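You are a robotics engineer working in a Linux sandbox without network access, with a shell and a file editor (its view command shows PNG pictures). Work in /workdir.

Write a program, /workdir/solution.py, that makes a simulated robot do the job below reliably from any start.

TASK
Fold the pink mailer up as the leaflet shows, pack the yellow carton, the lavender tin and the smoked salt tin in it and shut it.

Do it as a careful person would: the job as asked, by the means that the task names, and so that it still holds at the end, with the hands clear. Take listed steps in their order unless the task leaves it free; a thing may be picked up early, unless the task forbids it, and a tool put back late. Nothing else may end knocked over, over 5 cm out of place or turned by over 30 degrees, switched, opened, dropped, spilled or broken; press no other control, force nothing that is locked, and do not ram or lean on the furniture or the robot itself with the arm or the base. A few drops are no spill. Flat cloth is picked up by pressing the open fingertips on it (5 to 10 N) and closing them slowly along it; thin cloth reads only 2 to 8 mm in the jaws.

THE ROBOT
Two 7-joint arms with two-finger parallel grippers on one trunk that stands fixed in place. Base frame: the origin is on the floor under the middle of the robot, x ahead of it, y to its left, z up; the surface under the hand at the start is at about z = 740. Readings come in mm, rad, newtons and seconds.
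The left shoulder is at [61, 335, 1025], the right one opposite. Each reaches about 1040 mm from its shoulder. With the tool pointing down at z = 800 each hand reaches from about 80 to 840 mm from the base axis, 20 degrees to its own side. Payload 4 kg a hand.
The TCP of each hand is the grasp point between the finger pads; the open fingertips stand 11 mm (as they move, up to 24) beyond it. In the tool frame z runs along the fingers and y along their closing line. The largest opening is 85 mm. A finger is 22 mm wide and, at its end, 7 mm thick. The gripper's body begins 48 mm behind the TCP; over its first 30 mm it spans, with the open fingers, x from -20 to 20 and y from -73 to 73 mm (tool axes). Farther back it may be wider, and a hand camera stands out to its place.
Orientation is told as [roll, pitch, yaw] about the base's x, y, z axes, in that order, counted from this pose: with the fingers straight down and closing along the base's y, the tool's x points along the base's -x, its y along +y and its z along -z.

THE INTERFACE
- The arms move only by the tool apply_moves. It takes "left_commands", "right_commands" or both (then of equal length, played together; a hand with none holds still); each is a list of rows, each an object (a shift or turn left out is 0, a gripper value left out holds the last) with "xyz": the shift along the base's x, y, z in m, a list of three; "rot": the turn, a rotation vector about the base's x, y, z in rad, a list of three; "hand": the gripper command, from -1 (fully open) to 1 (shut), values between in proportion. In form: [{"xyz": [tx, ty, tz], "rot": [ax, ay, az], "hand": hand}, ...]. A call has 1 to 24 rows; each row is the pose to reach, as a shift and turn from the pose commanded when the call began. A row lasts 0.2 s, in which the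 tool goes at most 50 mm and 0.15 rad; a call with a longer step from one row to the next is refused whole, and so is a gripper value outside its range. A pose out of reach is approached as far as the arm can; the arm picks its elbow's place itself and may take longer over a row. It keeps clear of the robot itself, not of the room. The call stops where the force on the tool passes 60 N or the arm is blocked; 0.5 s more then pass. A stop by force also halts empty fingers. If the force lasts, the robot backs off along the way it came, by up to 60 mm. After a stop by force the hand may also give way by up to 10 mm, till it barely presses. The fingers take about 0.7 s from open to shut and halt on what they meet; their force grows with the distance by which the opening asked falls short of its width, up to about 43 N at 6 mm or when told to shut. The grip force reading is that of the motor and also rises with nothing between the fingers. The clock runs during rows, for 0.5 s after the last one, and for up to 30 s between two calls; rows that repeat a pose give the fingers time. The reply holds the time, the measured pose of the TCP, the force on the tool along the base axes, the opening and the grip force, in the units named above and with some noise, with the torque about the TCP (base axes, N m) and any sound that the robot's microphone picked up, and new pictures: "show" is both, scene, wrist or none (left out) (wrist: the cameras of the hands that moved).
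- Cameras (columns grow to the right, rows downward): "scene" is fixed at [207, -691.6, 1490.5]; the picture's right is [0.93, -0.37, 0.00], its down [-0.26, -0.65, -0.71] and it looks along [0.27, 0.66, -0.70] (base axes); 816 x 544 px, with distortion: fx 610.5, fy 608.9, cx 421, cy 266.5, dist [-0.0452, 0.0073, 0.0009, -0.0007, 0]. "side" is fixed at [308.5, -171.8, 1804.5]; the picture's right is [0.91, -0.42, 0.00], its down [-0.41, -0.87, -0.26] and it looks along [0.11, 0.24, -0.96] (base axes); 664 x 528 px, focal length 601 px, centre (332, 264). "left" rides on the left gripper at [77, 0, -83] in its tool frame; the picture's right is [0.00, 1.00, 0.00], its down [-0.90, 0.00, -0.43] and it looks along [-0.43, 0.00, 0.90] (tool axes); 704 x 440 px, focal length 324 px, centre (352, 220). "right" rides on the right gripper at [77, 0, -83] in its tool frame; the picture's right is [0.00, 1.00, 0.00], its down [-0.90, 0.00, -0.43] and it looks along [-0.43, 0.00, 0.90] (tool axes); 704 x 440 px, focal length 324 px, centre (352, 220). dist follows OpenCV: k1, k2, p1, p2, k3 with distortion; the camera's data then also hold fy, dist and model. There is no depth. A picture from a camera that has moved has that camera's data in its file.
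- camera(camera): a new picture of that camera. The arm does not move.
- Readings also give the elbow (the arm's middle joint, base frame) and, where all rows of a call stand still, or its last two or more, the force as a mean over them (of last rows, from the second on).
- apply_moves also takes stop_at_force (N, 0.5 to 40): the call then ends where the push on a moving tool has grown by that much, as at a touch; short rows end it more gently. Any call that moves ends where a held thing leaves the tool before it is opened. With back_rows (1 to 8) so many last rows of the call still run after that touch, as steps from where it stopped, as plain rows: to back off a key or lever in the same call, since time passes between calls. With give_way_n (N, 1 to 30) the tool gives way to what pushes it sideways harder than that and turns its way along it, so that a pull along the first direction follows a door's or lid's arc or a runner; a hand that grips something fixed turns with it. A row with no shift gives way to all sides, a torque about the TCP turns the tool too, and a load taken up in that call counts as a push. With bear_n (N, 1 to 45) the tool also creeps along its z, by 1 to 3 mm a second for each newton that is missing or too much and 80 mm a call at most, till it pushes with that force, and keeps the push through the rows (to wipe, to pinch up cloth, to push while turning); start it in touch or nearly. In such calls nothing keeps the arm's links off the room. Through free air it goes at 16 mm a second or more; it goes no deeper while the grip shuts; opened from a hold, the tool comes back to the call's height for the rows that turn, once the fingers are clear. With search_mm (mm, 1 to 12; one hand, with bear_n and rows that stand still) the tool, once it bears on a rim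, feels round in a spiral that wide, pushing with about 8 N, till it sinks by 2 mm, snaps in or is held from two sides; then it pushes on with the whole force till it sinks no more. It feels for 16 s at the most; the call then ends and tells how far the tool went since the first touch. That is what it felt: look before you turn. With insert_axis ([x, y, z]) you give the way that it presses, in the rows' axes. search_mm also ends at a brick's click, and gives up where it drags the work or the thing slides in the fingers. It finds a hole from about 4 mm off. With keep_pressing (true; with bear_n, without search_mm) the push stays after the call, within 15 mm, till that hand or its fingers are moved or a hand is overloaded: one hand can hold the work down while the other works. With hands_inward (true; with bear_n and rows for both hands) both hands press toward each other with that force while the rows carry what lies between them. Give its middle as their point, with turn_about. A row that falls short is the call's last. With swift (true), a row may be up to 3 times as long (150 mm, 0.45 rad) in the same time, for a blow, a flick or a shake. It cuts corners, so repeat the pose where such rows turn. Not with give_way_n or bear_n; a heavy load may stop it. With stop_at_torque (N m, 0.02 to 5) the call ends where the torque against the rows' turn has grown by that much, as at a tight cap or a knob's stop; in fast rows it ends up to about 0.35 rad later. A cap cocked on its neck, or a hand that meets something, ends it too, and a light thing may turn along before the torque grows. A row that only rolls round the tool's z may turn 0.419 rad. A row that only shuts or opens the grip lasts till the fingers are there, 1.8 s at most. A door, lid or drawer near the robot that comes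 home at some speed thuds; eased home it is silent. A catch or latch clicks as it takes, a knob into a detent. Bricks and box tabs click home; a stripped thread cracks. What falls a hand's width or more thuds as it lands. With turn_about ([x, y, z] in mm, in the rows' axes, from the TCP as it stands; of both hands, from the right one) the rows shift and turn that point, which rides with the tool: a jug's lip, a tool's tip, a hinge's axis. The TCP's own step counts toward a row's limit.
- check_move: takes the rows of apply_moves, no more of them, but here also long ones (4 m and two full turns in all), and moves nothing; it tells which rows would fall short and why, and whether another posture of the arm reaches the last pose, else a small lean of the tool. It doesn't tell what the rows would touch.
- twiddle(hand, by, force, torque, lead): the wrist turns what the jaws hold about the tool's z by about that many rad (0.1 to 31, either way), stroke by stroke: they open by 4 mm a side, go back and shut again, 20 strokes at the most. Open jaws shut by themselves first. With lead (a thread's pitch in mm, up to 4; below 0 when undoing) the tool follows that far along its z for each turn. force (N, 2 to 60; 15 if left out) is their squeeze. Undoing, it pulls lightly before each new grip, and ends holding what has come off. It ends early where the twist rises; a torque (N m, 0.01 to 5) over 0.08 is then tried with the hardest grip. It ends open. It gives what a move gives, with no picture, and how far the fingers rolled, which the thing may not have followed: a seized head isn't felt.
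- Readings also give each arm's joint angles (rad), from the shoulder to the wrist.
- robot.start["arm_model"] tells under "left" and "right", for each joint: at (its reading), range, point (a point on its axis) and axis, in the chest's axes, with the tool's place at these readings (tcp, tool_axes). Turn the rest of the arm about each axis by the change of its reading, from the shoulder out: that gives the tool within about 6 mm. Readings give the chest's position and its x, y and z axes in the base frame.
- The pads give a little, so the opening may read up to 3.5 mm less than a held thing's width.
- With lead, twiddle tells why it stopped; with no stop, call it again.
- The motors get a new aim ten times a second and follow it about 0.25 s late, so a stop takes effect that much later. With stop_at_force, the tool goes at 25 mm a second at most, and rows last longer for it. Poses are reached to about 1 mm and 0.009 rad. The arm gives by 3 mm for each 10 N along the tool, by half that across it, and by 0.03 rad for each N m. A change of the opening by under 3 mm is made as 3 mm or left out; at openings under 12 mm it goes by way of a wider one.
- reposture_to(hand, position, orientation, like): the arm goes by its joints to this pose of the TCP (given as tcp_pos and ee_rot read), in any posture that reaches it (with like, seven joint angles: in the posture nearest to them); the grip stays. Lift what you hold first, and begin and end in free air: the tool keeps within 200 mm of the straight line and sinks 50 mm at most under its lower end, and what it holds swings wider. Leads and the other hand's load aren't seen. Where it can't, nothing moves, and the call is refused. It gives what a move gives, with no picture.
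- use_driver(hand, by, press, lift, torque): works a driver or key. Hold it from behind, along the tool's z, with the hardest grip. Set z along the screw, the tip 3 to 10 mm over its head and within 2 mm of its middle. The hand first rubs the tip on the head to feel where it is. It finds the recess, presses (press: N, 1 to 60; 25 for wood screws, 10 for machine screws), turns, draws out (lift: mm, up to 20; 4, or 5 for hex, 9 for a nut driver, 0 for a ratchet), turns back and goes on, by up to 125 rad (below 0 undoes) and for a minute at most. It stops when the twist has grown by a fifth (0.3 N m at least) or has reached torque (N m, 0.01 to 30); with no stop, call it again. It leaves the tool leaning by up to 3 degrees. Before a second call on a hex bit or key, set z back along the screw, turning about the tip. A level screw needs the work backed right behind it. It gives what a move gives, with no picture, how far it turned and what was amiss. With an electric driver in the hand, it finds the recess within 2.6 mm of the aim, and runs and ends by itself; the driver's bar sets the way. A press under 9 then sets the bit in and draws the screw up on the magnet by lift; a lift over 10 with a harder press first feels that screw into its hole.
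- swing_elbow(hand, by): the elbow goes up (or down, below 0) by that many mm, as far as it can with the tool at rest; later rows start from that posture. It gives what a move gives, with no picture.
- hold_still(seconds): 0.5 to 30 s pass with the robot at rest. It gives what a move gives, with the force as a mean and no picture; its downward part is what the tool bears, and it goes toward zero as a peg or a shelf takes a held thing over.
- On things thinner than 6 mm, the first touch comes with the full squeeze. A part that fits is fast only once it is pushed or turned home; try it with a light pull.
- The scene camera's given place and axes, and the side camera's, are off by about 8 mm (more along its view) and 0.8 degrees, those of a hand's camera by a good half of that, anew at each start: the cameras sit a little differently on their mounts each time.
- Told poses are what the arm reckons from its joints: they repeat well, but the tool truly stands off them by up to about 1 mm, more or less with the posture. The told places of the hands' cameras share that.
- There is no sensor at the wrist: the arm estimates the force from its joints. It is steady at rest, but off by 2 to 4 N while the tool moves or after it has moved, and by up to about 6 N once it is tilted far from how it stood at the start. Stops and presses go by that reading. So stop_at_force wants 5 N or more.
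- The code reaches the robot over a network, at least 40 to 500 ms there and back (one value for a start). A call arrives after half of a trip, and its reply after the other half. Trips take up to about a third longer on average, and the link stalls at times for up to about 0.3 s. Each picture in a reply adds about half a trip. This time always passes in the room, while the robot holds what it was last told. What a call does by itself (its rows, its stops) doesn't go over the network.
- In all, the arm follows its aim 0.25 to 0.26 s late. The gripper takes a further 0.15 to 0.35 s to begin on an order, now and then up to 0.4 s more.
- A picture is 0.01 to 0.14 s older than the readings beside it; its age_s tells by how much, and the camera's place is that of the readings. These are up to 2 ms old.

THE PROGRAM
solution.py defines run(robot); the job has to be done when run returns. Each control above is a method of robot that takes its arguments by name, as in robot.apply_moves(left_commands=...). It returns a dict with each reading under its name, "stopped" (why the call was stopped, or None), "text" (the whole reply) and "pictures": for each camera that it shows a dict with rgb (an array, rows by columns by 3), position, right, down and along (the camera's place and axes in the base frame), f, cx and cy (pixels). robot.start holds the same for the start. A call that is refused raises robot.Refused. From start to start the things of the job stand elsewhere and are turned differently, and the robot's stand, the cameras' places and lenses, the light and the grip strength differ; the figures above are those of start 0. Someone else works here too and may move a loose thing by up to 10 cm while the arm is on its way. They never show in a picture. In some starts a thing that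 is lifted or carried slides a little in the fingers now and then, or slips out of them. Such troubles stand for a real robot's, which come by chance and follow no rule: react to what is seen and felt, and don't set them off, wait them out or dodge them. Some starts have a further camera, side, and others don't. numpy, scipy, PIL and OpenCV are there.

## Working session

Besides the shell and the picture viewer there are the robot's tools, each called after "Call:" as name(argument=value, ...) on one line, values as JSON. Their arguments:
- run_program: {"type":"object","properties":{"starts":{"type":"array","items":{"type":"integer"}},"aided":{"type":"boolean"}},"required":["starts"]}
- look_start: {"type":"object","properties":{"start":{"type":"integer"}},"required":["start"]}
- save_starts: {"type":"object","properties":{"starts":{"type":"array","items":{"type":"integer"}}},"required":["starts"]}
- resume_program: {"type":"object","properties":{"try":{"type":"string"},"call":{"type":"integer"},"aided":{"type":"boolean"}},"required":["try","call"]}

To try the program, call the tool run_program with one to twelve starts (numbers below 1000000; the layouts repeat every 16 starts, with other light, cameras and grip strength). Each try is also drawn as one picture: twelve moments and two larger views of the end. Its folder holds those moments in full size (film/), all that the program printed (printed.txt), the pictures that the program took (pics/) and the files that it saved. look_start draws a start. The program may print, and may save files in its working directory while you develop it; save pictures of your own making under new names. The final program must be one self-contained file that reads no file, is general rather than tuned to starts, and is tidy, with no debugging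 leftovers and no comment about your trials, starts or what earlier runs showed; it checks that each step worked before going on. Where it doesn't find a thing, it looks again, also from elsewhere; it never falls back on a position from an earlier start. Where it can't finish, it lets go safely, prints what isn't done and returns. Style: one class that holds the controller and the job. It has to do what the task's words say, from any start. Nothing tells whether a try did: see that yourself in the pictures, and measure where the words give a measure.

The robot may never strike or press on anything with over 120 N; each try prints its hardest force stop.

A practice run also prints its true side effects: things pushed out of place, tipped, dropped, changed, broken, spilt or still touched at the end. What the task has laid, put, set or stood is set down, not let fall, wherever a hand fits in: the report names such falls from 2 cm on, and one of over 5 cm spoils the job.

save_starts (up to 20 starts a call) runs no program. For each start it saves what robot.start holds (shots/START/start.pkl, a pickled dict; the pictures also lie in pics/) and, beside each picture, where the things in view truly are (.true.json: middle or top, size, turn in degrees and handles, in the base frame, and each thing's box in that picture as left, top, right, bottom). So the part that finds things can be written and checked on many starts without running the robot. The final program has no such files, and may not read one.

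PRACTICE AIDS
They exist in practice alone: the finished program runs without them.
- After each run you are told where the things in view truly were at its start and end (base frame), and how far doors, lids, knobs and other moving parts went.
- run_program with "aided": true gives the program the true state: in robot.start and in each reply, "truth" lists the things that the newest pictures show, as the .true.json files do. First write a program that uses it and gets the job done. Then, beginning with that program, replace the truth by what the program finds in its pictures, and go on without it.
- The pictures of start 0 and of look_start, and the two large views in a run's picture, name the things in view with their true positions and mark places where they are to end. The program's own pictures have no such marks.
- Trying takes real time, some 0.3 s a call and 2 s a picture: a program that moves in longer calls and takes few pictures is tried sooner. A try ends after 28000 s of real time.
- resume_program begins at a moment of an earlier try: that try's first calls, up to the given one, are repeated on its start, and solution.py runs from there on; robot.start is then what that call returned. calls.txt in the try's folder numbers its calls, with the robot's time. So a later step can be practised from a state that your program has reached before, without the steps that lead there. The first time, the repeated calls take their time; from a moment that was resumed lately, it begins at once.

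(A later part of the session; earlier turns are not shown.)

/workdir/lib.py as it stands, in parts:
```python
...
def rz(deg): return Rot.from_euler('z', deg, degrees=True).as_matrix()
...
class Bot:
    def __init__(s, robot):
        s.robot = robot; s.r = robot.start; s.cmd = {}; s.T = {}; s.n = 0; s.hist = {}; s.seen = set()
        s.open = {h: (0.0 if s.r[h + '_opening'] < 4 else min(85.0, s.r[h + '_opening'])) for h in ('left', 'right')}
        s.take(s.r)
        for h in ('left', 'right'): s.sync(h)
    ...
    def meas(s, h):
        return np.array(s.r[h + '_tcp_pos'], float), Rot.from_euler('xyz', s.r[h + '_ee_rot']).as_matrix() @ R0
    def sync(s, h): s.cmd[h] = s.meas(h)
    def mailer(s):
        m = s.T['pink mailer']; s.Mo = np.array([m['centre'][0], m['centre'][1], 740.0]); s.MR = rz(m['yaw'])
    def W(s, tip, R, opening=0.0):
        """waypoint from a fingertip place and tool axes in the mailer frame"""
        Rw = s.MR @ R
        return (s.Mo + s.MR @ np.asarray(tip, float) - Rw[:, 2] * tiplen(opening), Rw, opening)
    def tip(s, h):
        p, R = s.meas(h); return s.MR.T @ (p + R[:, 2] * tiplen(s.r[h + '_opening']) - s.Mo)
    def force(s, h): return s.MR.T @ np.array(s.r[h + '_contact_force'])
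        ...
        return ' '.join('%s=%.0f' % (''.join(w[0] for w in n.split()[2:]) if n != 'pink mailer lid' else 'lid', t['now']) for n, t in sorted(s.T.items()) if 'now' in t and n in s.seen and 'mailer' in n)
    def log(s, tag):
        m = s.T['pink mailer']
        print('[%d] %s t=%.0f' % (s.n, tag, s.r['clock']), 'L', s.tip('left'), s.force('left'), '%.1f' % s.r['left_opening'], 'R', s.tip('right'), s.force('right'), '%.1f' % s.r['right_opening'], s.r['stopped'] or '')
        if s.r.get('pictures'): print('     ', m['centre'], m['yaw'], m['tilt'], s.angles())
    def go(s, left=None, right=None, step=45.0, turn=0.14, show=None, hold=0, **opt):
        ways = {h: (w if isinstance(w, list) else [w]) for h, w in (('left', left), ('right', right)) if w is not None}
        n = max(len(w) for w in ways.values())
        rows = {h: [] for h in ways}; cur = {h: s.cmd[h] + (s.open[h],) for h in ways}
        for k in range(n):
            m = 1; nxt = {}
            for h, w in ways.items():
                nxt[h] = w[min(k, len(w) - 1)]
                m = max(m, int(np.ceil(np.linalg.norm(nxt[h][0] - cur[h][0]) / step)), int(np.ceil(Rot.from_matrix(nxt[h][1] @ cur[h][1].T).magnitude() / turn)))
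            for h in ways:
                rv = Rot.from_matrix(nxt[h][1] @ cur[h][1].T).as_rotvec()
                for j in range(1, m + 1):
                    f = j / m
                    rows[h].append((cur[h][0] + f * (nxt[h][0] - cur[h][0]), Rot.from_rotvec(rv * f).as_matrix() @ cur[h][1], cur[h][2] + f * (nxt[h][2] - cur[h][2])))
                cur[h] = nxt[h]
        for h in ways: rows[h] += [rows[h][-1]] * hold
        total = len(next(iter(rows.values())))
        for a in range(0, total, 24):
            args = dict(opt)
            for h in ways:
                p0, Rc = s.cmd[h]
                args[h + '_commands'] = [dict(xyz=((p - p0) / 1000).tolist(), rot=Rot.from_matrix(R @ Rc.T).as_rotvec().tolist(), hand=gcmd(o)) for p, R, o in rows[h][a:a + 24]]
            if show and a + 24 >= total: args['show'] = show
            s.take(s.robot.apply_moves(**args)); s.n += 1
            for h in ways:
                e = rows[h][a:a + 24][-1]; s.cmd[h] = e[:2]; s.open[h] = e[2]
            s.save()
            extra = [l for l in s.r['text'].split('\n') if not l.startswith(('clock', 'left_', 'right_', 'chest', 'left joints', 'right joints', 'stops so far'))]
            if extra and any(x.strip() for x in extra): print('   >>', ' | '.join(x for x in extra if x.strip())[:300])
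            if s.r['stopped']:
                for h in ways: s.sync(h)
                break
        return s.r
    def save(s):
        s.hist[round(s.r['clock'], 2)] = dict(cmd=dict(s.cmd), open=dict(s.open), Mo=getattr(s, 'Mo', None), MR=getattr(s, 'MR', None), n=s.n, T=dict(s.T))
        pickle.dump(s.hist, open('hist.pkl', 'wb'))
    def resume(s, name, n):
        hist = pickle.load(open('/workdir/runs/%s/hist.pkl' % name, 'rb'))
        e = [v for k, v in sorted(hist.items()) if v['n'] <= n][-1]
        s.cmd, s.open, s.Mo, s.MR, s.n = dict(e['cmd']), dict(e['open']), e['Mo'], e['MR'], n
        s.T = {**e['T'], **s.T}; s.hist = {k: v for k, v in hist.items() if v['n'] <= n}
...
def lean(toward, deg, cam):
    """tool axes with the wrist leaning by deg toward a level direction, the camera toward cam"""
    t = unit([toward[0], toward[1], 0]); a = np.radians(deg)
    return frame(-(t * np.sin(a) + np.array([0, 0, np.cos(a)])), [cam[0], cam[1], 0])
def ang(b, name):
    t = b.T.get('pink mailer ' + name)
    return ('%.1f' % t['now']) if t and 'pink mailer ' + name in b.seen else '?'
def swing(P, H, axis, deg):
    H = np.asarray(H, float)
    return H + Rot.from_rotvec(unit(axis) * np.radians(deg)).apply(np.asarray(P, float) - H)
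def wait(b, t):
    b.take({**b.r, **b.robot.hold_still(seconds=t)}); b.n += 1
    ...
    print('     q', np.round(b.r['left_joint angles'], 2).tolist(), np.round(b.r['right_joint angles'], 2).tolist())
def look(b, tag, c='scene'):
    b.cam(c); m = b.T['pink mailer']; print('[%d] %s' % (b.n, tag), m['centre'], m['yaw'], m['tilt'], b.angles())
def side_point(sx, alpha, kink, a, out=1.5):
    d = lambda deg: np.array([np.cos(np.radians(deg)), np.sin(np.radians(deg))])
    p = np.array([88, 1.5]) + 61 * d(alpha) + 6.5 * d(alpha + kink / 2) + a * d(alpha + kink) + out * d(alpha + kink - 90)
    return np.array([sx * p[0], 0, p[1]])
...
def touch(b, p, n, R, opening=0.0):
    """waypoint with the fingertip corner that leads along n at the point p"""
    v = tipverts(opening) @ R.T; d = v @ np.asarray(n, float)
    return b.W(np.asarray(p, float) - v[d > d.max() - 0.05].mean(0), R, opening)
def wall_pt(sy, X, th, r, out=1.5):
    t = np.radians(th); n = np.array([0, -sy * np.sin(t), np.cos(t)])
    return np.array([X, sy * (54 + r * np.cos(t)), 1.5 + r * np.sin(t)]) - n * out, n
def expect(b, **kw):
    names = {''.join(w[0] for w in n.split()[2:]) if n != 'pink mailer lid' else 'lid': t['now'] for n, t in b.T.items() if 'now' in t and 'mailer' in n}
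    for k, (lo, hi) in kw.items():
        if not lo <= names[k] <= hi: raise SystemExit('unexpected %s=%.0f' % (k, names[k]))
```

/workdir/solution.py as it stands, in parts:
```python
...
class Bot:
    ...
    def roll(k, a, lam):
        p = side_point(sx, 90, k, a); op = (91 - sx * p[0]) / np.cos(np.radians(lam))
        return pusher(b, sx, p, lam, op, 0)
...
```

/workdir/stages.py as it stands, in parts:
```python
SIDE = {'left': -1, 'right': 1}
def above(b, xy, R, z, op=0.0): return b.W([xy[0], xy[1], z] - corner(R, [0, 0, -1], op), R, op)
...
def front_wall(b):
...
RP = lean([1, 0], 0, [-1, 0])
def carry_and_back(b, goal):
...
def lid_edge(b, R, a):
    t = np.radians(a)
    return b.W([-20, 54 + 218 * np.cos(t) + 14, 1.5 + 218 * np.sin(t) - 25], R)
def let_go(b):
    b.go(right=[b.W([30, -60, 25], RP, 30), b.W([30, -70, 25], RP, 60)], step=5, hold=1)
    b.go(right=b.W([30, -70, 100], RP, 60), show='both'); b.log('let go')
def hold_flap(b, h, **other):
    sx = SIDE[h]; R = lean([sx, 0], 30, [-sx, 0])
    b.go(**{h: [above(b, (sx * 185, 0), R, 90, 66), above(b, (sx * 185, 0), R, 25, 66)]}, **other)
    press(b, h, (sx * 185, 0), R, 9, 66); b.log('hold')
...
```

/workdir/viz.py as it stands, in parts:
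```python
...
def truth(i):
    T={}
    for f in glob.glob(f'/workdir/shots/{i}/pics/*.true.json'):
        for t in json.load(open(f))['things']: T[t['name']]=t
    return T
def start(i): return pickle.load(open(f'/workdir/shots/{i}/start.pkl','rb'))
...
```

```bash
cd /workdir
cat > geo.py <<'E'
import numpy as np
from scipy.spatial.transform import Rotation as Rot
def mirror(poly): return [(-x, y) for x, y in poly][::-1]
def build():
    P = {}
    def add(name, parent, point, axis, poly): P[name] = (parent, np.array([*point, 1.5], float), np.array([*axis, 0], float), np.array(poly, float))
    add('floor', None, (0, 0), (1, 0), [(-88, -54), (88, -54), (88, 54), (-88, 54)])
    add('fw', 'floor', (0, -54), (-1, 0), [(-85, -115), (85, -115), (85, -54), (-85, -54)])
    add('bw', 'floor', (0, 54), (1, 0), [(-85, 54), (85, 54), (85, 115), (-85, 115)])
    add('lid', 'bw', (0, 115), (1, 0), [(-77.5, 115), (77.5, 115), (77.5, 219), (-77.5, 219)])
    add('tf', 'lid', (0, 219), (1, 0), [(-72, 219), (72, 219), (72, 256), (66, 267), (55, 272), (-55, 272), (-66, 267), (-72, 256)])
    for s, k in ((-1, 'l'), (1, 'r')):
        f = (lambda p: p) if s > 0 else mirror
        add(k + 'fe', 'fw', (s * 84.5, 0), (0, -s), f([(84.5, -111), (108.5, -111), (133, -95), (133, -55.5), (84.5, -55.5)]))
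        add(k + 'be', 'bw', (s * 84.5, 0), (0, -s), f([(84.5, 55.5), (133, 55.5), (133, 95), (108.5, 111), (84.5, 111)]))
        add(k + 'ow', 'floor', (s * 88, 0), (0, -s), f([(88, -54), (149, -54), (149, 54), (88, 54)]))
        add(k + 'wt', k + 'ow', (s * 149, 0), (0, -s), f([(149, -50), (155.5, -50), (155.5, 50), (149, 50)]))
        add(k + 'iw', k + 'wt', (s * 155.5, 0), (0, -s), f([(155.5, -48), (213, -48), (213, 48), (155.5, 48)]))
        add(k + 'lw', 'lid', (s * 77.5, 0), (0, -s), f([(77.5, 118), (90, 121), (100, 128), (110, 138), (120, 151), (128, 162), (128, 194), (77.5, 210)]))
    return P
PANELS = build()
def poses(ang):
    T = {}
    for n, (par, p, ax, poly) in PANELS.items():
        R = Rot.from_rotvec(ax * np.radians(ang.get(n, 0.0))).as_matrix() if par else np.eye(3)
        t = p - R @ p
        T[n] = (R, t) if par is None else (T[par][0] @ R, T[par][0] @ t + T[par][1])
    return T
def dist(points, ang):
    out = {}
    for n, (R, t) in poses(ang).items():
        q = (points - t) @ R; poly = PANELS[n][3]
        e = np.roll(poly, -1, 0) - poly; nrm = np.column_stack([e[:, 1], -e[:, 0]]) / np.linalg.norm(e, axis=1)[:, None]
        d2 = (q[:, :2] @ nrm.T - (poly * nrm).sum(1)).max(1); dz = np.abs(q[:, 2] - 1.5) - 1.5
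        out[n] = np.where((d2 > 0) | (dz > 0), np.hypot(np.maximum(d2, 0), np.maximum(dz, 0)), np.maximum(d2, dz))
    return out
def boxpts(x0, x1, y0, y1, s0, s1, d=4.0):
    g = [np.linspace(a, b, max(2, int(abs(b - a) / d) + 1)) for a, b in ((x0, x1), (y0, y1), (s0, s1))]
    G = np.stack(np.meshgrid(*g, indexing='ij'), -1)
    m = np.ones(G.shape[:3], bool); m[1:-1, 1:-1, 1:-1] = False
    return G[m]
_cache = {}
def gripper(op):
    """points (x, y, s from the present tip) and their part names"""
    op = 2 * round(op / 2)
    if op in _cache: return _cache[op]
    h = op / 2; f = op / 47.0; shift = 24.1 - (10.6 - 44.0 + np.sqrt(57.5**2 - (37.0 - (85.4 - op) / 2) ** 2))
    parts = {'tip': [], 'finger': [], 'link': [], 'body': [], 'cam': [], 'conn': []}
    for s in np.arange(0, 110, 3.0):
        y = np.interp(s, [0, 8, 38, 47, 90 - shift, 100 - shift, 110], [h + 4, h + 13, h + 13, h * .94 + 28, max(62 + min(f, 1.8) * 5, h + 28), 55 + min(f, 1.5) * 12, 42])
        x = 11 if s < 40 else 19.5; y0 = h if s < 74 - shift else 0
        for sg in (-1, 1): parts['tip' if s < 12 else 'finger' if s < 40 else 'link'].append(boxpts(-x, x, sg * y0, sg * y, s, s)) 
    a = np.linspace(0, 2 * np.pi, 40, endpoint=False)
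    for s in np.arange(104, 340, 6.0): r = 38 if s < 170 else 47; parts['body'].append(np.column_stack([r * np.cos(a), r * np.sin(a), np.full(40, s - shift)]))
    parts['cam'] += [boxpts(40, 96, -22, 22, 110 - shift, 144 - shift), boxpts(30, 75, -45, 45, 160 - shift, 205 - shift, 6)]
    parts['conn'].append(boxpts(-58, -38, -20, 20, 110 - shift, 149 - shift))
    pts = np.vstack([np.vstack(v) for v in parts.values()]); names = np.concatenate([[k] * len(np.vstack(v)) for k, v in parts.items()])
    _cache[op] = (pts * [1, 1, -1], names); return _cache[op]
E
cat > dry.py <<'E'
"""dry run: python3 dry.py  (runs dry(robot) of solution.py against a perfect robot, prints clearances and reach)"""
import numpy as np, geo, sys, pickle
from scipy.spatial.transform import Rotation as Rot
R0 = np.diag([-1.0, 1.0, -1.0])
SH = {'left': np.array([60., 330, 1025]), 'right': np.array([60., -330, 1025])}
class Fake:
    class Refused(Exception): pass
    dry = True
    def __init__(s, start):
        s.start = dict(start); s.r = dict(start); s.bot = None; s.margin = 5
        s.pose = {h: (np.array(start[h + '_tcp_pos'], float), Rot.from_euler('xyz', start[h + '_ee_rot']).as_matrix() @ R0) for h in SH}
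    def reply(s):
        for h, (p, R) in s.pose.items(): s.r[h + '_tcp_pos'] = p.tolist(); s.r[h + '_ee_rot'] = Rot.from_matrix(R @ R0.T).as_euler('xyz').tolist()
        s.r.update(text='', stopped=None, pictures={}); return dict(s.r)
    def camera(s, camera): r = s.reply(); r['pictures'] = {camera: None}; return r
    def hold_still(s, seconds): s.r['clock'] += seconds; return s.reply()
    def apply_moves(s, left_commands=None, right_commands=None, **kw):
        b = s.bot; cmds = {h: c for h, c in (('left', left_commands), ('right', right_commands)) if c}
        base = dict(s.pose); n = len(next(iter(cmds.values()))); notes = {}
        for i in range(n):
            prev = dict(s.pose)
            for h, c in cmds.items():
                s.pose[h] = (base[h][0] + np.array(c[i]['xyz']) * 1000, Rot.from_rotvec(c[i]['rot']).as_matrix() @ base[h][1])
                op = s.r[h + '_opening'] = (1 - c[i]['hand']) / 2 * 85
                p, R = s.pose[h]; d = np.linalg.norm(p - R[:, 2] * 309.5 - SH[h])
                if not 252 < d < 728: notes.setdefault((h, 'REACH'), []).append((i, round(d)))
            state = b.model_state(i / max(n - 1, 1))
            for h in SH:
                if h not in cmds and not b.moving: continue
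                op = s.r[h + '_opening']; pts, names = geo.gripper(op)
                for f in (1.0, 0.66, 0.33):
                    if f < 1 and np.linalg.norm(s.pose[h][0] - prev[h][0]) < 12: break
                    p = f * s.pose[h][0] + (1 - f) * prev[h][0]; R = s.pose[h][1]
                    tl = 10.6 - 44.0 + np.sqrt(57.5**2 - (37.0 - (85.4 - op) / 2) ** 2)
                    q = (pts @ R.T + p + R[:, 2] * tl - b.Mo) @ b.MR
                    ds = geo.dist(q, state); ds['table'] = q[:, 2]
                    for pn, d in ds.items():
                        for part in set(names[d < s.margin]):
                            if part in ('tip', 'finger') and (pn in b.allow or pn == 'table'): continue
                            notes.setdefault((h, part + '~' + pn), []).append((i, round(d[names == part].min())))
            a, c = [(s.pose[h][0][None] - np.linspace(-20, 310, 23)[:, None] * s.pose[h][1][:, 2]) for h in SH]
            rad = np.interp(np.linspace(-20, 310, 23), [-20, 20, 60, 310], [15, 30, 52, 52])
            gap = (np.linalg.norm(a[:, None] - c[None], axis=2) - rad[:, None] - rad[None]).min()
            if gap < 8: notes.setdefault(('both', 'ARMS'), []).append((i, round(gap)))
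        s.r['clock'] += 0.2 * n + 0.9
        if notes: print('    !! call %d (%d rows):' % (b.n + 1, n), '; '.join('%s %s rows %d-%d %s' % (h[0], k, v[0][0], v[-1][0], (min(x[1] for x in v), max(x[1] for x in v)) if k == 'REACH' else min(x[1] for x in v)) for (h, k), v in notes.items()))
        return s.reply()
if __name__ == '__main__':
    import viz, json, glob
    i = int(sys.argv[1]) if len(sys.argv) > 1 else 15
    st = viz.start(i); st['truth'] = list(viz.truth(i).values())
    ns = {}; exec(open('solution.py').read(), ns); ns['dry'](Fake(st))
E
python3 - <<'E'
s=open('/workdir/lib.py').read()
s=s.replace("s.seen = set()\n        s.open","s.seen = set(); s.dry = getattr(robot, 'dry', False); s.state = {}; s.moving = {}; s.allow = ()\n        if s.dry: robot.bot = s\n        s.open")
s=s.replace("def mailer(s):\n","def model_state(s, f):\n        f = (s.part[0] + f * (s.part[1] - s.part[0]))\n        return {**s.state, **{k: np.interp(f, np.linspace(0, 1, len(v)), v) for k, v in s.moving.items()}}\n    def mailer(s):\n        if s.dry and hasattr(s, 'Mo'): return\n")
s=s.replace("show=None, hold=0, **opt):","show=None, hold=0, allow=(), moving=None, **opt):\n        s.allow = allow.split() if allow else (); s.moving = {}")
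s=s.replace("cur = {h: s.cmd[h] + (s.open[h],) for h in ways}","cur = {h: s.cmd[h] + (s.open[h],) for h in ways}; marks = [0]")
s=s.replace("                cur[h] = nxt[h]\n","                cur[h] = nxt[h]\n            marks.append(marks[-1] + m)\n")
s=s.replace("        for a in range(0, total, 24):\n","        for k, v in (moving or {}).items(): s.moving[k] = np.interp(np.arange(1, total + 1), marks, [s.state.get(k, 0)] + list(v))\n        for a in range(0, total, 24):\n            s.part = (a / max(total - 1, 1), (min(a + 24, total) - 1) / max(total - 1, 1))\n")
s=s.replace("""            if s.r['stopped']:
                for h in ways: s.sync(h)
                break
        return s.r""","""            for h in ways:
                if h + ' hand out of reach' in s.r['text'] and np.linalg.norm(s.meas(h)[0] - s.cmd[h][0]) > 2.5 and np.linalg.norm(s.force(h)) < 8: s.sync(h); s.save()
            if s.r['stopped']:
                for h in ways:
                    if 'left the tool' not in s.r['stopped'] or np.linalg.norm(s.force(h)) < 8: s.sync(h)
                s.save(); raise SystemExit('stopped')
        for k, v in (moving or {}).items(): s.state[k] = v[-1]
        return s.r""")
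s=s.replace("    def save(s):\n","    def save(s):\n        if s.dry: return\n")
s=s.replace("    def log(s, tag):\n","    def log(s, tag):\n        if s.dry: return print('[%d] %s t=%.0f' % (s.n, tag, s.r['clock']))\n")
s=s.replace("def expect(b, **kw):\n","def expect(b, **kw):\n    for k, (lo, hi) in kw.items(): b.state[k] = (lo + hi) / 2\n    if b.dry: return\n")
s=s.replace("def look(b, tag, c='scene'):\n","def look(b, tag, c='scene'):\n    if b.dry: return\n")
open('/workdir/lib.py','w').write(s)
E
grep -n "def go" -A48 lib.py | head -70
```

```text
53:    def go(s, left=None, right=None, step=45.0, turn=0.14, show=None, hold=0, allow=(), moving=None, **opt):
54-        s.allow = allow.split() if allow else (); s.moving = {}
55-        ways = {h: (w if isinstance(w, list) else [w]) for h, w in (('left', left), ('right', right)) if w is not None}
56-        n = max(len(w) for w in ways.values())
57-        rows = {h: [] for h in ways}; cur = {h: s.cmd[h] + (s.open[h],) for h in ways}; marks = [0]
58-        for k in range(n):
59-            m = 1; nxt = {}
60-            for h, w in ways.items():
61-                nxt[h] = w[min(k, len(w) - 1)]
62-                m = max(m, int(np.ceil(np.linalg.norm(nxt[h][0] - cur[h][0]) / step)), int(np.ceil(Rot.from_matrix(nxt[h][1] @ cur[h][1].T).magnitude() / turn)))
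63-            for h in ways:
64-                rv = Rot.from_matrix(nxt[h][1] @ cur[h][1].T).as_rotvec()
65-                for j in range(1, m + 1):
66-                    f = j / m
67-                    rows[h].append((cur[h][0] + f * (nxt[h][0] - cur[h][0]), Rot.from_rotvec(rv * f).as_matrix() @ cur[h][1], cur[h][2] + f * (nxt[h][2] - cur[h][2])))
68-                cur[h] = nxt[h]
69-            marks.append(marks[-1] + m)
70-        for h in ways: rows[h] += [rows[h][-1]] * hold
71-        total = len(next(iter(rows.values())))
72-        for k, v in (moving or {}).items(): s.moving[k] = np.interp(np.arange(1, total + 1), marks, [s.state.get(k, 0)] + list(v))
73-        for a in range(0, total, 24):
74-            s.part = (a / max(total - 1, 1), (min(a + 24, total) - 1) / max(total - 1, 1))
75-            args = dict(opt)
76-            for h in ways:
77-                p0, Rc = s.cmd[h]
78-                args[h + '_commands'] = [dict(xyz=((p - p0) / 1000).tolist(), rot=Rot.from_matrix(R @ Rc.T).as_rotvec().tolist(), hand=gcmd(o)) for p, R, o in rows[h][a:a + 24]]
79-            if show and a + 24 >= total: args['show'] = show
80-            s.take(s.robot.apply_moves(**args)); s.n += 1
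81-            for h in ways:
82-                e = rows[h][a:a + 24][-1]; s.cmd[h] = e[:2]; s.open[h] = e[2]
83-            s.save()
84-            extra = [l for l in s.r['text'].split('\n') if not l.startswith(('clock', 'left_', 'right_', 'chest', 'left joints', 'right joints', 'stops so far'))]
85-            if extra and any(x.strip() for x in extra): print('   >>', ' | '.join(x for x in extra if x.strip())[:300])
86-            for h in ways:
87-                if h + ' hand out of reach' in s.r['text'] and np.linalg.norm(s.meas(h)[0] - s.cmd[h][0]) > 2.5 and np.linalg.norm(s.force(h)) < 8: s.sync(h); s.save()
88-            if s.r['stopped']:
89-                for h in ways:
90-                    if 'left the tool' not in s.r['stopped'] or np.linalg.norm(s.force(h)) < 8: s.sync(h)
91-                s.save(); raise SystemExit('stopped')
92-        for k, v in (moving or {}).items(): s.state[k] = v[-1]
93-        return s.r
94-    def save(s):
95-        if s.dry: return
96-        s.hist[round(s.r['clock'], 2)] = dict(cmd=dict(s.cmd), open=dict(s.open), Mo=getattr(s, 'Mo', None), MR=getattr(s, 'MR', None), n=s.n, T=dict(s.T))
97-        pickle.dump(s.hist, open('hist.pkl', 'wb'))
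98-    def resume(s, name, n):
99-        hist = pickle.load(open('/workdir/runs/%s/hist.pkl' % name, 'rb'))
100-        e = [v for k, v in sorted(hist.items()) if v['n'] <= n][-1]
101-        s.cmd, s.open, s.Mo, s.MR, s.n = dict(e['cmd']), dict(e['open']), e['Mo'], e['MR'], n
```

```bash
cd /workdir; python3 - <<'E'
s=open('lib.py').read()
s=s.replace("""                for h in ways:
                    if 'left the tool' not in s.r['stopped'] or np.linalg.norm(s.force(h)) < 8: s.sync(h)
                s.save(); raise SystemExit('stopped')""","""                for h in ways: s.sync(h)
                s.save()
                if 'left the tool' not in s.r['stopped']: raise SystemExit('stopped')
                return s.go(**{h: w[-1] for h, w in ways.items()}, step=step, hold=hold, show=show)""")
open('lib.py','w').write(s)
s=open('stages.py').read()
a=s.index('def hold_flap'); 
s=s[:a]+'''def hold_flap(b, h, pre=(), **other):
    sx = SIDE[h]; R = lean([sx, 0], 30, [-sx, 0])
    b.go(**{h: list(pre) + [above(b, (sx * 195, 0), R, 90, 66), above(b, (sx * 190, 0), R, 25, 66)]}, **other)
    b.go(**{h: above(b, (sx * 190, 0), R, -9, 66)}, step=20, hold=1, allow='liw riw'); b.log('hold')
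def leave_flap(b, h):
    sx = SIDE[h]; return above(b, (sx * 195, 0), lean([sx, 0], 30, [-sx, 0]), 60, 66)
def back_over(b):
    RS = lean([1, 0], 0, [1, 0]); RB = lean([0, 1], 8, [1, 0])
    at = lambda th, r: touch(b, *wall_pt(1, -10, th, r), RB)
    edge = (26, 34, 42, 50, 58, 66, 74, 82, 90, 98); face = ((108, 195), (116, 195), (124, 195), (130, 195), (133, 150), (135, 100), (137, 54))
    b.go(left=[b.W([-20, 275, 200], RS)] + [lid_edge(b, RS, a) for a in edge] + [at(*f) for f in face], moving=dict(bw=[36] + [max(a, 36) for a in edge] + [f[0] for f in face]), allow='tf lid bw', show='scene'); b.log('137')
    b.go(left=[at(143, 48), at(150, 44), at(158, 41)], hold=1, moving=dict(bw=[143, 150, 153]), allow='bw'); wait(b, 3); look(b, 'held'); b.log('')
    face = ((150, 44), (143, 48), (137, 54), (135, 100), (133, 150), (130, 195), (124, 195), (118, 195), (112, 195), (106, 195)); edge = (100, 95, 90, 85, 80, 75)
    b.go(left=[at(*f) for f in face] + [lid_edge(b, RS, a) for a in edge], moving=dict(bw=[f[0] for f in face] + [max(a, 88) for a in edge]), allow='tf lid bw', show='scene'); b.log('free')
    expect(b, bw=(78, 98))
def front_over(b):
    RB = lean([0, -1], 8, [-1, 0])
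    at = lambda th, r: touch(b, *wall_pt(-1, 35, th, r), RB)
    b.go(right=[b.W([170, -125, 90], RB), b.W([35, -125, 90], RB), b.W([35, -120, 30], RB), b.W([35, -90, 34], RB), at(100, 48), at(120, 52), at(135, 52)], step=30, moving=dict(fw=[52, 52, 52, 72, 100, 120, 135]), allow='fw')
    b.go(right=[at(143, 48), at(150, 44), at(158, 41)], hold=1, moving=dict(fw=[143, 150, 153], lfe=[-15, -30, -50], rfe=[-15, -30, -50]), allow='fw'); wait(b, 3); look(b, 'held', 'right'); b.log('')
    way = ((150, 44), (143, 48), (135, 52), (120, 52), (100, 50), (90, 48), (80, 48), (70, 48))
    b.go(right=[at(*w) for w in way] + [b.W([35, -95, 90], RB)], step=10, show='wrist', moving=dict(fw=[max(w[0], 88) for w in way] + [88], lfe=[-23] * 9, rfe=[-23] * 9), allow='fw'); b.log('free')
    expect(b, fw=(78, 98)); b.state.update(lbe=-23, rbe=-23)
def ears(b, h, pre=()):
    sx = SIDE[h]
    for sy in (-1, 1):
        RE = lean([sx, -0.25 * sy], 50, [0, -1]); name = h[0] + 'fb'[sy > 0] + 'e'
        def at(a, r=33, z=12): return b.W([sx * (84.5 + r * np.cos(np.radians(a))), sy * (56 - r * np.sin(np.radians(a))), z], RE)
        start = list(pre) + [b.W([sx * 165, -105, 70], RE)] if sy < 0 else []
        b.go(**{h: start + [b.W([sx * 160, sy * 105, 16], RE), at(-70, 48)]})
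        arc = range(-45, 136, 15)
        b.go(**{h: [at(a) for a in arc]}, hold=5, show='wrist', moving={name: [a + 21 for a in arc]}, allow=name); b.log('ear over')
        b.go(**{h: [at(a) for a in (115, 95, 75, 55)] + [at(45, 55, 20), b.W([sx * 160, 0, 25], RE)]}, show='wrist', moving={name: [136, 116, 96, 88, 88, 88]}, allow=name); b.log('ear free')
def restore_back(b, h):
    sx = SIDE[h]; RE = lean([sx, 0.3], 50, [0, -1]); P = lambda x, y, z: b.W([sx * x, y, z], RE)
    b.go(**{h: [P(165, 20, 30), P(165, 100, 30), P(70, 100, 36)]})
    b.go(**{h: [P(70, 64, 36)] * 4 + [P(70, 78, 36)]}, step=6, show='wrist', allow='bw'); b.log('back pushed')
    b.go(**{h: [P(70, 100, 36), P(170, 100, 40)]})
def repinch(b, goal):
    b.go(right=[leave_flap(b, 'right'), b.W([150, -70, 130], RP, 50), b.W([30, -62, 100], RP, 50)], allow='riw')
    b.go(right=[b.W([30, -60, 26], RP, 50), b.W([30, -54, 26], RP, 0)], step=30, hold=3, allow='fw'); b.log('pinch')
    lw = b.tip('left'), b.MR.T @ b.cmd['left'][1]
    b.Mo = np.array([goal[0], goal[1], 740.0]); b.MR = rz(-90)
    b.go(right=b.W([30, -54, 26.5], RP, 0), left=b.W([-230, 0, 70], lean([-1, 0], 20, [0, -1])), step=30, hold=5, allow='fw')
    b.go(right=[b.W([30, -56, 26], RP, 14), b.W([30, -58, 26], RP, 40)], step=1, hold=1, allow='fw')
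    b.go(right=b.W([30, -60, 100], RP, 40), show='both', allow='fw'); b.log('let go')
def hold_floor(b, h, x=10, **other):
    sx = SIDE[h]; R = lean([sx, 0], 15, [0, -1])
    b.go(**{h: [above(b, (sx * 60, -30), R, 100), above(b, (sx * x, 0), R, 90), above(b, (sx * x, 0), R, 30)]}, **other)
    b.go(**{h: above(b, (sx * x, 0), R, -10)}, step=20, hold=1, allow='floor'); b.log('hold')
def side_lift(b, h):
    sx = SIDE[h]; RR = lean([1, 0], 0, [-sx, 0]); cr = np.array([-11.0 * sx, 0, 0]); k = h[0]
    b.go(**{h: b.W([sx * 225, 0, 60] - cr, RR)})
    b.go(**{h: b.W([sx * 225, 0, -1] - cr, RR)}, step=20, hold=1); b.log('down')
    def arc(a, pre): return b.W(swing([sx * (213 - pre), 0, -1], [sx * 88, 0, 1.5], [0, -sx, 0], a) - cr, RR)
    b.go(**{h: arc(0, 4.5)}, step=6, hold=1, allow=k + 'iw'); b.log('in')
    A = list(range(4, 61, 4))
    b.go(**{h: [arc(a, 4.5) for a in A] + [arc(60, -20)]}, show='wrist', moving={k + 'ow': A + [19]}, allow=k + 'iw'); b.log('free')
def pusher(b, sx, p, lam, op=55, off=6):
    R = lean([sx, 0], lam, [0, -1]); inward = R[:, 1] * -np.sign(R[0, 1]) * sx
    return b.W(p - inward * (op / 2 + off), R, op)
def side_roll(b, h):
    sx = SIDE[h]; push = lambda p, *a: pusher(b, sx, p, *a); k = h[0]; A = list(range(12, 91, 6)); K = (30, 40, 50, 60, 70, 80, 90)
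    b.go(**{h: [push(np.array([sx * 225, 0, 110]), 20), push(np.array([sx * 218, 0, 27]), 20)]})
    b.go(**{h: [push(np.array([sx * 200, 0, 29]), 21)] + [push(side_point(sx, a, 20, 44), min(35, 10 + a)) for a in A]}, show='wrist', moving={k + 'ow': [19] + A, k + 'wt': [0] + [10] * len(A), k + 'iw': [0] + [10] * len(A)}, allow=k + 'iw'); b.log('90')
    b.go(**{h: [push(side_point(sx, 90, q, 44), 35 - (q - 22) * 0.2) for q in K]}, show='wrist', moving={k + 'wt': [q / 2 for q in K], k + 'iw': [q / 2 for q in K]}, allow=k + 'iw'); b.log('k90')
def side_lock(b, h, o):
    sx = SIDE[h]; k = h[0]
    def roll(q, a, lam):
        p = side_point(sx, 90, q, a); op = (91 - sx * p[0]) / np.cos(np.radians(lam))
        return pusher(b, sx, p, lam, op, 0)
    mv = lambda K: dict(moving={k + 'wt': [q / 2 for q in K], k + 'iw': [q / 2 for q in K]}, allow='%siw %sow %swt' % (k, k, k))
    RL = lean([-sx, 0], 15, [0, -1])
    b.go(**{h: [roll(100, 42, 17), roll(110, 41, 13), roll(120, 40, 9)]}, hold=1, show='wrist', **mv((100, 110, 120))); b.log('k120')
    b.go(**{o: [above(b, (-sx * 25, 0), RL, 80), above(b, (-sx * 120, 0), RL, 150)]}, allow='floor')
    K = (126, 132, 138, 144, 150)
    b.go(**{h: [roll(q, 39, max(0, (140 - q) * .4)) for q in K]}, hold=1, show='wrist', **mv(K)); b.log('k150')
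    K = (155, 160, 165, 170)
    b.go(**{h: [roll(q, 40, 0) for q in K]}, hold=1, show='wrist', **mv(K)); b.log('k170')
    RV = lean([1, 0], 0, [0, -1])
    b.go(**{h: [b.W([sx * 85, 0, 22], RV, 0)]}, hold=4, show='wrist', **mv([180])); b.log('shut')
    b.go(**{h: b.W([sx * 85, 0, 22], RV, 30)}, hold=3, show='wrist', **mv([180])); b.log('open')
def part2(b):
    RF = lean([-1, 0], 30, [1, 0])
    hold_flap(b, 'left', pre=[b.W([-60, 135, 200], lean([-1, 0], 5, [1, 0])), b.W([-200, 135, 160], RF, 30)])
    b.go(right=leave_flap(b, 'right'), allow='riw'); front_over(b); b.mailer()
    ears(b, 'right', pre=[b.W([120, -105, 100], lean([1, 0], 25, [-1, -1]))])
    hold_flap(b, 'right'); b.go(left=leave_flap(b, 'left'), allow='liw'); b.mailer()
    ears(b, 'left'); restore_back(b, 'left'); b.mailer()
    repinch(b, (425, 230)); b.mailer()
def part3(b):
    hold_floor(b, 'right'); side_lift(b, 'left'); side_roll(b, 'left'); side_lock(b, 'left', 'right')
'''
open('stages.py','w').write(s)
E
cat > e.py <<'E'
def dry(robot):
    b = Bot(robot); b.mailer()
    robot.margin = -99
    front_wall(b); carry_and_back(b, (365, 230)); let_go(b); b.state.update(fw=52, bw=36); robot.margin = 5
    hold_flap(b, 'right'); back_over(b); part2(b); part3(b)
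def run(robot):
    b = Bot(robot); b.resume('023_start15', 21); b.sync('left')
    try:
        back_over(b); part2(b)
    except SystemExit as e: print(e)
E
cat lib.py stages.py e.py > solution.py; time python3 dry.py
```

```text
[2] down t=5
[3] in t=7
[5] over t=15
[6] free t=18
[8] pinch t=24
[11] down t=32
[12] lift t=36
[15] flat t=44
    !! call 16 (17 rows): b ARMS rows 13-16 -3
[16] sweep t=48
[17] free t=51
[19] let go t=54
[21] hold t=58
    !! call 22 (23 rows): r tip~riw rows 0-22 -1; r finger~riw rows 0-22 -1; l link~tf rows 4-6 -1
[22] 137 t=63
    !! call 23 (4 rows): l tip~lid rows 0-0 4; r tip~riw rows 0-3 -1; r finger~riw rows 0-3 -1
[24]  t=68
    !! call 25 (18 rows): r tip~riw rows 0-17 -1; r finger~riw rows 0-17 -1
[25] free t=72
[27] hold t=77
    !! call 29 (19 rows): l tip~liw rows 0-18 -1; l finger~liw rows 0-18 -1
    !! call 30 (4 rows): l tip~liw rows 0-3 -1; l finger~liw rows 0-3 -1
[31]  t=88
    !! call 32 (16 rows): l tip~liw rows 0-15 -1; l finger~liw rows 0-15 -1
[32] free t=92
    !! call 33 (18 rows): r link~rfe rows 17-17 -1
    !! call 34 (18 rows): l tip~liw rows 0-17 -1; l finger~liw rows 0-17 -1; r link~rfe rows 0-0 1; r tip~row rows 2-10 3; r tip~floor rows 9-17 3
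[34] ear over t=101
    !! call 35 (6 rows): l tip~liw rows 0-5 -1; l finger~liw rows 0-5 -1; r tip~floor rows 0-1 3; r tip~row rows 1-3 3
[35] ear free t=103
    !! call 36 (5 rows): r link~rbe rows 4-4 -1
    !! call 37 (18 rows): l tip~liw rows 0-17 -1; l finger~liw rows 0-17 -1; r link~rlw rows 0-0 -1; r link~rbe rows 0-0 1; r tip~row rows 2-10 3; r tip~floor rows 9-17 3
[37] ear over t=110
    !! call 38 (6 rows): l tip~liw rows 0-5 -1; l finger~liw rows 0-5 -1; r tip~floor rows 0-1 3; r tip~row rows 1-3 3
[38] ear free t=112
[40] hold t=117
    !! call 42 (16 rows): l link~lfe rows 15-15 -1
    !! call 43 (18 rows): l link~lfe rows 0-0 1; r tip~riw rows 0-17 -1; r finger~riw rows 0-17 -1; l tip~low rows 2-10 3; l tip~floor rows 9-17 3
[43] ear over t=127
    !! call 44 (6 rows): l tip~floor rows 0-1 3; r tip~riw rows 0-5 -1; r finger~riw rows 0-5 -1; l tip~low rows 1-3 3
[44] ear free t=129
    !! call 45 (5 rows): l link~lbe rows 4-4 -1
    !! call 46 (18 rows): l link~llw rows 0-0 -1; l link~lbe rows 0-0 1; r tip~riw rows 0-17 -1; r finger~riw rows 0-17 -1; l tip~low rows 2-10 3; l tip~floor rows 9-17 3
[46] ear over t=135
    !! call 47 (6 rows): l tip~floor rows 0-1 3; r tip~riw rows 0-5 -1; r finger~riw rows 0-5 -1; l tip~low rows 1-3 3
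[47] ear free t=137
    !! call 49 (12 rows): l link~llw rows 4-9 -1; l finger~lid rows 5-8 2; l tip~lbe rows 5-9 0; l finger~lbe rows 5-8 1; l body~llw rows 5-8 5; l finger~llw rows 5-8 2
[49] back pushed t=143
[52] pinch t=150
[55] let go t=156
    !! call 56 (16 rows): r conn~tf rows 13-15 0; r conn~lid rows 14-15 -1
    !! call 57 (3 rows): r conn~lid rows 0-2 -1; r conn~tf rows 0-0 0; r link~rfe rows 1-2 5; r link~rbe rows 1-2 5
[57] hold t=162
[59] down t=167
[60] in t=169
    !! call 61 (16 rows): r tip~floor rows 0-15 -1; r finger~floor rows 0-15 -1; r conn~lid rows 0-15 -1; r link~rfe rows 0-15 5; r link~rbe rows 0-15 5
[61] free t=173
    !! call 63 (15 rows): r tip~floor rows 0-14 -1; r finger~floor rows 0-14 -1; r conn~lid rows 0-14 -1; r link~rfe rows 0-14 5; r link~rbe rows 0-14 5
[63] 90 t=180
    !! call 64 (7 rows): r tip~floor rows 0-6 -1; r finger~floor rows 0-6 -1; r conn~lid rows 0-6 -1; r link~rfe rows 0-6 5; r link~rbe rows 0-6 5; r link~liw rows 3-5 2
[64] k90 t=183
    !! call 65 (4 rows): l conn~lid rows 0-3 0; l tip~lfe rows 0-3 3; l tip~lbe rows 0-3 3; l conn~llw rows 0-3 0; r tip~floor rows 0-3 -1; r finger~floor rows 0-3 -1; r conn~lid rows 0-3 -1; r link~rfe rows 0-3 5; r link~rbe rows 0-3 5; l conn~tf rows 1-3 0
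[65] k120 t=184
    !! call 66 (6 rows): r conn~lid rows 0-2 -1; r conn~tf rows 0-3 0
    !! call 67 (6 rows): l conn~lid rows 0-5 -1; l conn~tf rows 0-5 0; l tip~lfe rows 0-5 3; l tip~lbe rows 0-5 3; l conn~llw rows 0-5 -1; l finger~lfe rows 1-5 3; l finger~lbe rows 1-5 3
[67] k150 t=188
    !! call 68 (5 rows): l conn~lid rows 0-4 -1; l conn~tf rows 0-4 0; l tip~lfe rows 0-4 3; l finger~lfe rows 0-4 3; l tip~lbe rows 0-4 3; l finger~lbe rows 0-4 3; l conn~llw rows 0-4 -1; l link~low rows 2-4 4; l link~lwt rows 2-4 4
[68] k170 t=190
    !! call 69 (5 rows): l conn~lid rows 0-4 -1; l conn~tf rows 0-4 0; l tip~lfe rows 0-4 0; l finger~lfe rows 0-4 0; l tip~lbe rows 0-4 0; l finger~lbe rows 0-4 0; l link~low rows 0-4 2; l link~lwt rows 0-4 0; l link~liw rows 0-4 2; l conn~llw rows 0-4 -1
[69] shut t=192
    !! call 70 (4 rows): l conn~lid rows 0-3 -1; l conn~tf rows 0-3 0; l conn~llw rows 0-3 -1
[70] open t=194
real	0m26.940s
user	0m26.035s
sys	0m1.016s
```

```bash
cd /workdir; python3 - <<'E'
s=open('dry.py').read()
s=s.replace("(pn in b.allow or pn == 'table')","(pn in b.allow or pn == 'table' or h not in cmds or (pn in ('floor', 'row', 'low') and d[names == part].min() > 1.5))")
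open('dry.py','w').write(s)
s=open('stages.py').read()
s=s.replace("""        RE = lean([sx, -0.25 * sy], 50, [0, -1]); name = h[0] + 'fb'[sy > 0] + 'e'
        def at(a, r=33, z=12): return b.W([sx * (84.5 + r * np.cos(np.radians(a))), sy * (56 - r * np.sin(np.radians(a))), z], RE)
        start = list(pre) + [b.W([sx * 165, -105, 70], RE)] if sy < 0 else []
        b.go(**{h: start + [b.W([sx * 160, sy * 105, 16], RE), at(-70, 48)]})""","""        RA = lambda a: lean([sx, sy * np.interp(a, [-60, 60], [0.45, -0.25])], 50, [0, -1]); name = h[0] + 'fb'[sy > 0] + 'e'; RE = RA(0)
        def at(a, r=33, z=13): return b.W([sx * (84.5 + r * np.cos(np.radians(a))), sy * (56 - r * np.sin(np.radians(a))), z], RA(a))
        start = list(pre) + [b.W([sx * 165, -105, 70], RE)] if sy < 0 else []
        b.go(**{h: start + [b.W([sx * 160, sy * 105, 16], RA(-70)), at(-70, 48)]})""")
s=s.replace("""RE = lean([sx, 0.3], 50, [0, -1]); P = lambda x, y, z: b.W([sx * x, y, z], RE)
    b.go(**{h: [P(165, 20, 30), P(165, 100, 30), P(70, 100, 36)]})
    b.go(**{h: [P(70, 64, 36)] * 4 + [P(70, 78, 36)]}, step=6, show='wrist', allow='bw'); b.log('back pushed')
    b.go(**{h: [P(70, 100, 36), P(170, 100, 40)]})""","""RE = lean([sx, 0.6], 50, [0, -1]); P = lambda x, y, z: touch(b, [sx * x, y, z], [0, -1, 0], RE)
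    b.go(**{h: [P(165, 20, 30), P(165, 90, 30), P(65, 90, 36), P(65, 70, 36)]})
    b.go(**{h: [P(65, 53, 36)] * 5 + [P(65, 66, 36)]}, step=5, show='wrist', allow='bw'); b.log('back pushed')
    b.go(**{h: [P(65, 90, 36), P(175, 90, 40)]})""")
s=s.replace("above(b, (sx * x, 0), R","above(b, (sx * x, -12), R").replace("above(b, (-sx * 25, 0), RL, 80), above(b, (-sx * 120, 0), RL, 150)","above(b, (-sx * 20, -14), RL, 80), above(b, (-sx * 120, -20), RL, 150)")
s=s.replace("return b.W(p - inward * (op / 2 + off), R, op)","return b.W(p - inward * (op / 2 + off) + [0, -13, 0], R, op)").replace("b.W([sx * 85, 0, 22]","b.W([sx * 85, -13, 22]")
open('stages.py','w').write(s)
E
cat lib.py stages.py e.py > solution.py; python3 dry.py | grep -A1 '!!'
```

```text
    !! call 16 (17 rows): b ARMS rows 13-16 -3
[16] sweep t=48
--
    !! call 22 (23 rows): l link~tf rows 4-6 -1
[22] 137 t=63
    !! call 23 (4 rows): l tip~lid rows 0-0 4
[24]  t=68
--
    !! call 33 (17 rows): r REACH rows 11-15 (200, 240)
[34] ear over t=101
--
    !! call 49 (11 rows): l finger~lbe rows 3-7 3; l tip~lbe rows 3-7 3; l cam~llw rows 3-7 5; l link~llw rows 3-7 4
[49] back pushed t=144
--
    !! call 57 (3 rows): r link~rfe rows 1-2 0
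[57] hold t=162
--
    !! call 61 (16 rows): r link~rfe rows 0-15 0
[61] free t=174
    !! call 63 (15 rows): r link~rfe rows 0-14 0
[63] 90 t=181
    !! call 64 (7 rows): r link~rfe rows 0-6 0; r link~liw rows 3-5 2
[64] k90 t=183
    !! call 65 (4 rows): l tip~lfe rows 0-3 3; r link~rfe rows 0-3 0
[65] k120 t=185
    !! call 67 (6 rows): l tip~lfe rows 0-5 3; l finger~lfe rows 1-5 3
[67] k150 t=189
    !! call 68 (5 rows): l finger~lfe rows 0-4 3; l tip~lfe rows 0-4 3; l link~low rows 2-4 4; l link~lwt rows 2-4 4
[68] k170 t=191
    !! call 69 (5 rows): l finger~lfe rows 0-4 -1; l link~lfe rows 0-4 5; l tip~lfe rows 0-4 -1; l link~low rows 0-4 2; l link~lwt rows 0-4 0; l link~liw rows 0-4 2
[69] shut t=193
```

```bash
cd /workdir; python3 - <<'E'
s=open('stages.py').read()
s=s.replace("[-60, 60], [0.45, -0.25]","[-30, 60], [0.0, -0.25]")
s=s.replace("b.go(**{h: [at(a) for a in (115, 95, 75, 55)] + [at(45, 55, 20), b.W([sx * 160, 0, 25], RE)]}, show='wrist', moving={name: [136, 116, 96, 88, 88, 88]}, allow=name); b.log('ear free')",
 "b.go(**{h: [at(a) for a in (115, 95, 75, 55)] + [at(45, 55, 20), b.W([sx * 160, 0, 25], RE)]}, show='wrist', moving={name: [136, 116, 96, 88, 88, 88]}, allow=name); b.log('ear free'); expect(b, **{name: (70, 106)})")
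a=s.index('def repinch'); c=s.index('def side_lift')
s=s[:a]+'''RQ = lean([1, 0], 22, [-1, 0])
def repinch(b, goal):
    b.go(right=[leave_flap(b, 'right'), b.W([170, -60, 130], RQ, 50), b.W([60, -60, 100], RQ, 50)], allow='riw')
    b.go(right=[b.W([32, -60, 28], RQ, 50), b.W([32, -54, 28], RQ, 0)], step=30, hold=3, allow='fw'); b.log('pinch')
    b.Mo = np.array([goal[0], goal[1], 740.0]); b.MR = rz(-90)
    b.go(right=b.W([32, -54, 28], RQ, 0), left=b.W([-230, 0, 70], lean([-1, 0], 20, [0, -1])), step=30, hold=2, allow='fw', show='both'); b.log('moved')
'''+s[c:]
s=s.replace("""    b.go(**{o: [above(b, (-sx * 20, -14), RL, 80), above(b, (-sx * 120, -20), RL, 150)]}, allow='floor')\n""","")
s=s.replace("hold_floor(b, 'right'); side_lift","side_lift")
s=s.replace("b.W([sx * 225, 0, 60] - cr","b.W([sx * 225, -25, 60] - cr").replace("b.W([sx * 225, 0, -1] - cr","b.W([sx * 225, -25, -1] - cr").replace("swing([sx * (213 - pre), 0, -1]","swing([sx * (213 - pre), -5 - 0 * pre, -1]").replace("sx * 225, -25,","sx * 225, -5,").replace("-5 - 0 * pre","-5")
s=s.replace("allow=k + 'iw'); b.log('free')","allow=k + 'iw'); b.log('free'); expect(b, **{k + 'ow': (10, 28)})")
open('stages.py','w').write(s)
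E
sed -i 's/back_over(b); part2(b)$/back_over(b); part2(b); part3(b)/' e.py
cat lib.py stages.py e.py > solution.py; python3 dry.py | grep -A1 '!!'; cat e.py
```

```text
    !! call 16 (17 rows): b ARMS rows 13-16 -3
[16] sweep t=48
--
    !! call 22 (23 rows): l link~tf rows 4-6 -1
[22] 137 t=63
    !! call 23 (4 rows): l tip~lid rows 0-0 4
[24]  t=68
--
    !! call 34 (18 rows): r link~rfe rows 0-0 3
[34] ear over t=101
--
    !! call 37 (18 rows): r link~rbe rows 0-0 3
[37] ear over t=110
--
    !! call 43 (18 rows): l link~lfe rows 0-0 3
[43] ear over t=127
--
    !! call 46 (18 rows): l link~lbe rows 0-0 3
[46] ear over t=135
--
    !! call 49 (11 rows): l tip~lbe rows 3-7 3; l finger~lbe rows 3-7 3; l cam~llw rows 3-7 5; l link~llw rows 3-7 4
[49] back pushed t=143
    !! call 52 (7 rows): r link~fw rows 3-6 0
[52] pinch t=150
    !! call 53 (7 rows): r link~fw rows 1-6 -1
[53] moved t=152
--
    !! call 57 (16 rows): r link~fw rows 0-15 0
[57] free t=163
    !! call 59 (15 rows): r link~fw rows 0-14 0
[59] 90 t=171
    !! call 60 (7 rows): r link~fw rows 0-6 0
[60] k90 t=173
    !! call 61 (4 rows): l tip~lfe rows 0-3 3; r link~fw rows 0-3 0
[61] k120 t=175
    !! call 62 (6 rows): l tip~lfe rows 0-5 3; r link~fw rows 0-5 0; l finger~lfe rows 1-5 3
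[62] k150 t=177
    !! call 63 (5 rows): l tip~lfe rows 0-4 3; l finger~lfe rows 0-4 3; r link~fw rows 0-4 0; l link~low rows 2-4 4; l link~lwt rows 2-4 4
[63] k170 t=179
    !! call 64 (5 rows): l tip~lfe rows 0-4 -1; l finger~lfe rows 0-4 -1; l link~lfe rows 0-4 5; l link~low rows 0-4 2; l link~lwt rows 0-4 0; l link~liw rows 0-4 2; r link~fw rows 0-4 0
[64] shut t=181
    !! call 65 (4 rows): r link~fw rows 0-3 0
[65] open t=182
def dry(robot):
    b = Bot(robot); b.mailer()
    robot.margin = -99
    front_wall(b); carry_and_back(b, (365, 230)); let_go(b); b.state.update(fw=52, bw=36); robot.margin = 5
    hold_flap(b, 'right'); back_over(b); part2(b); part3(b)
def run(robot):
    b = Bot(robot); b.resume('023_start15', 21); b.sync('left')
    try:
        back_over(b); part2(b); part3(b)
    except SystemExit as e: print(e)
```

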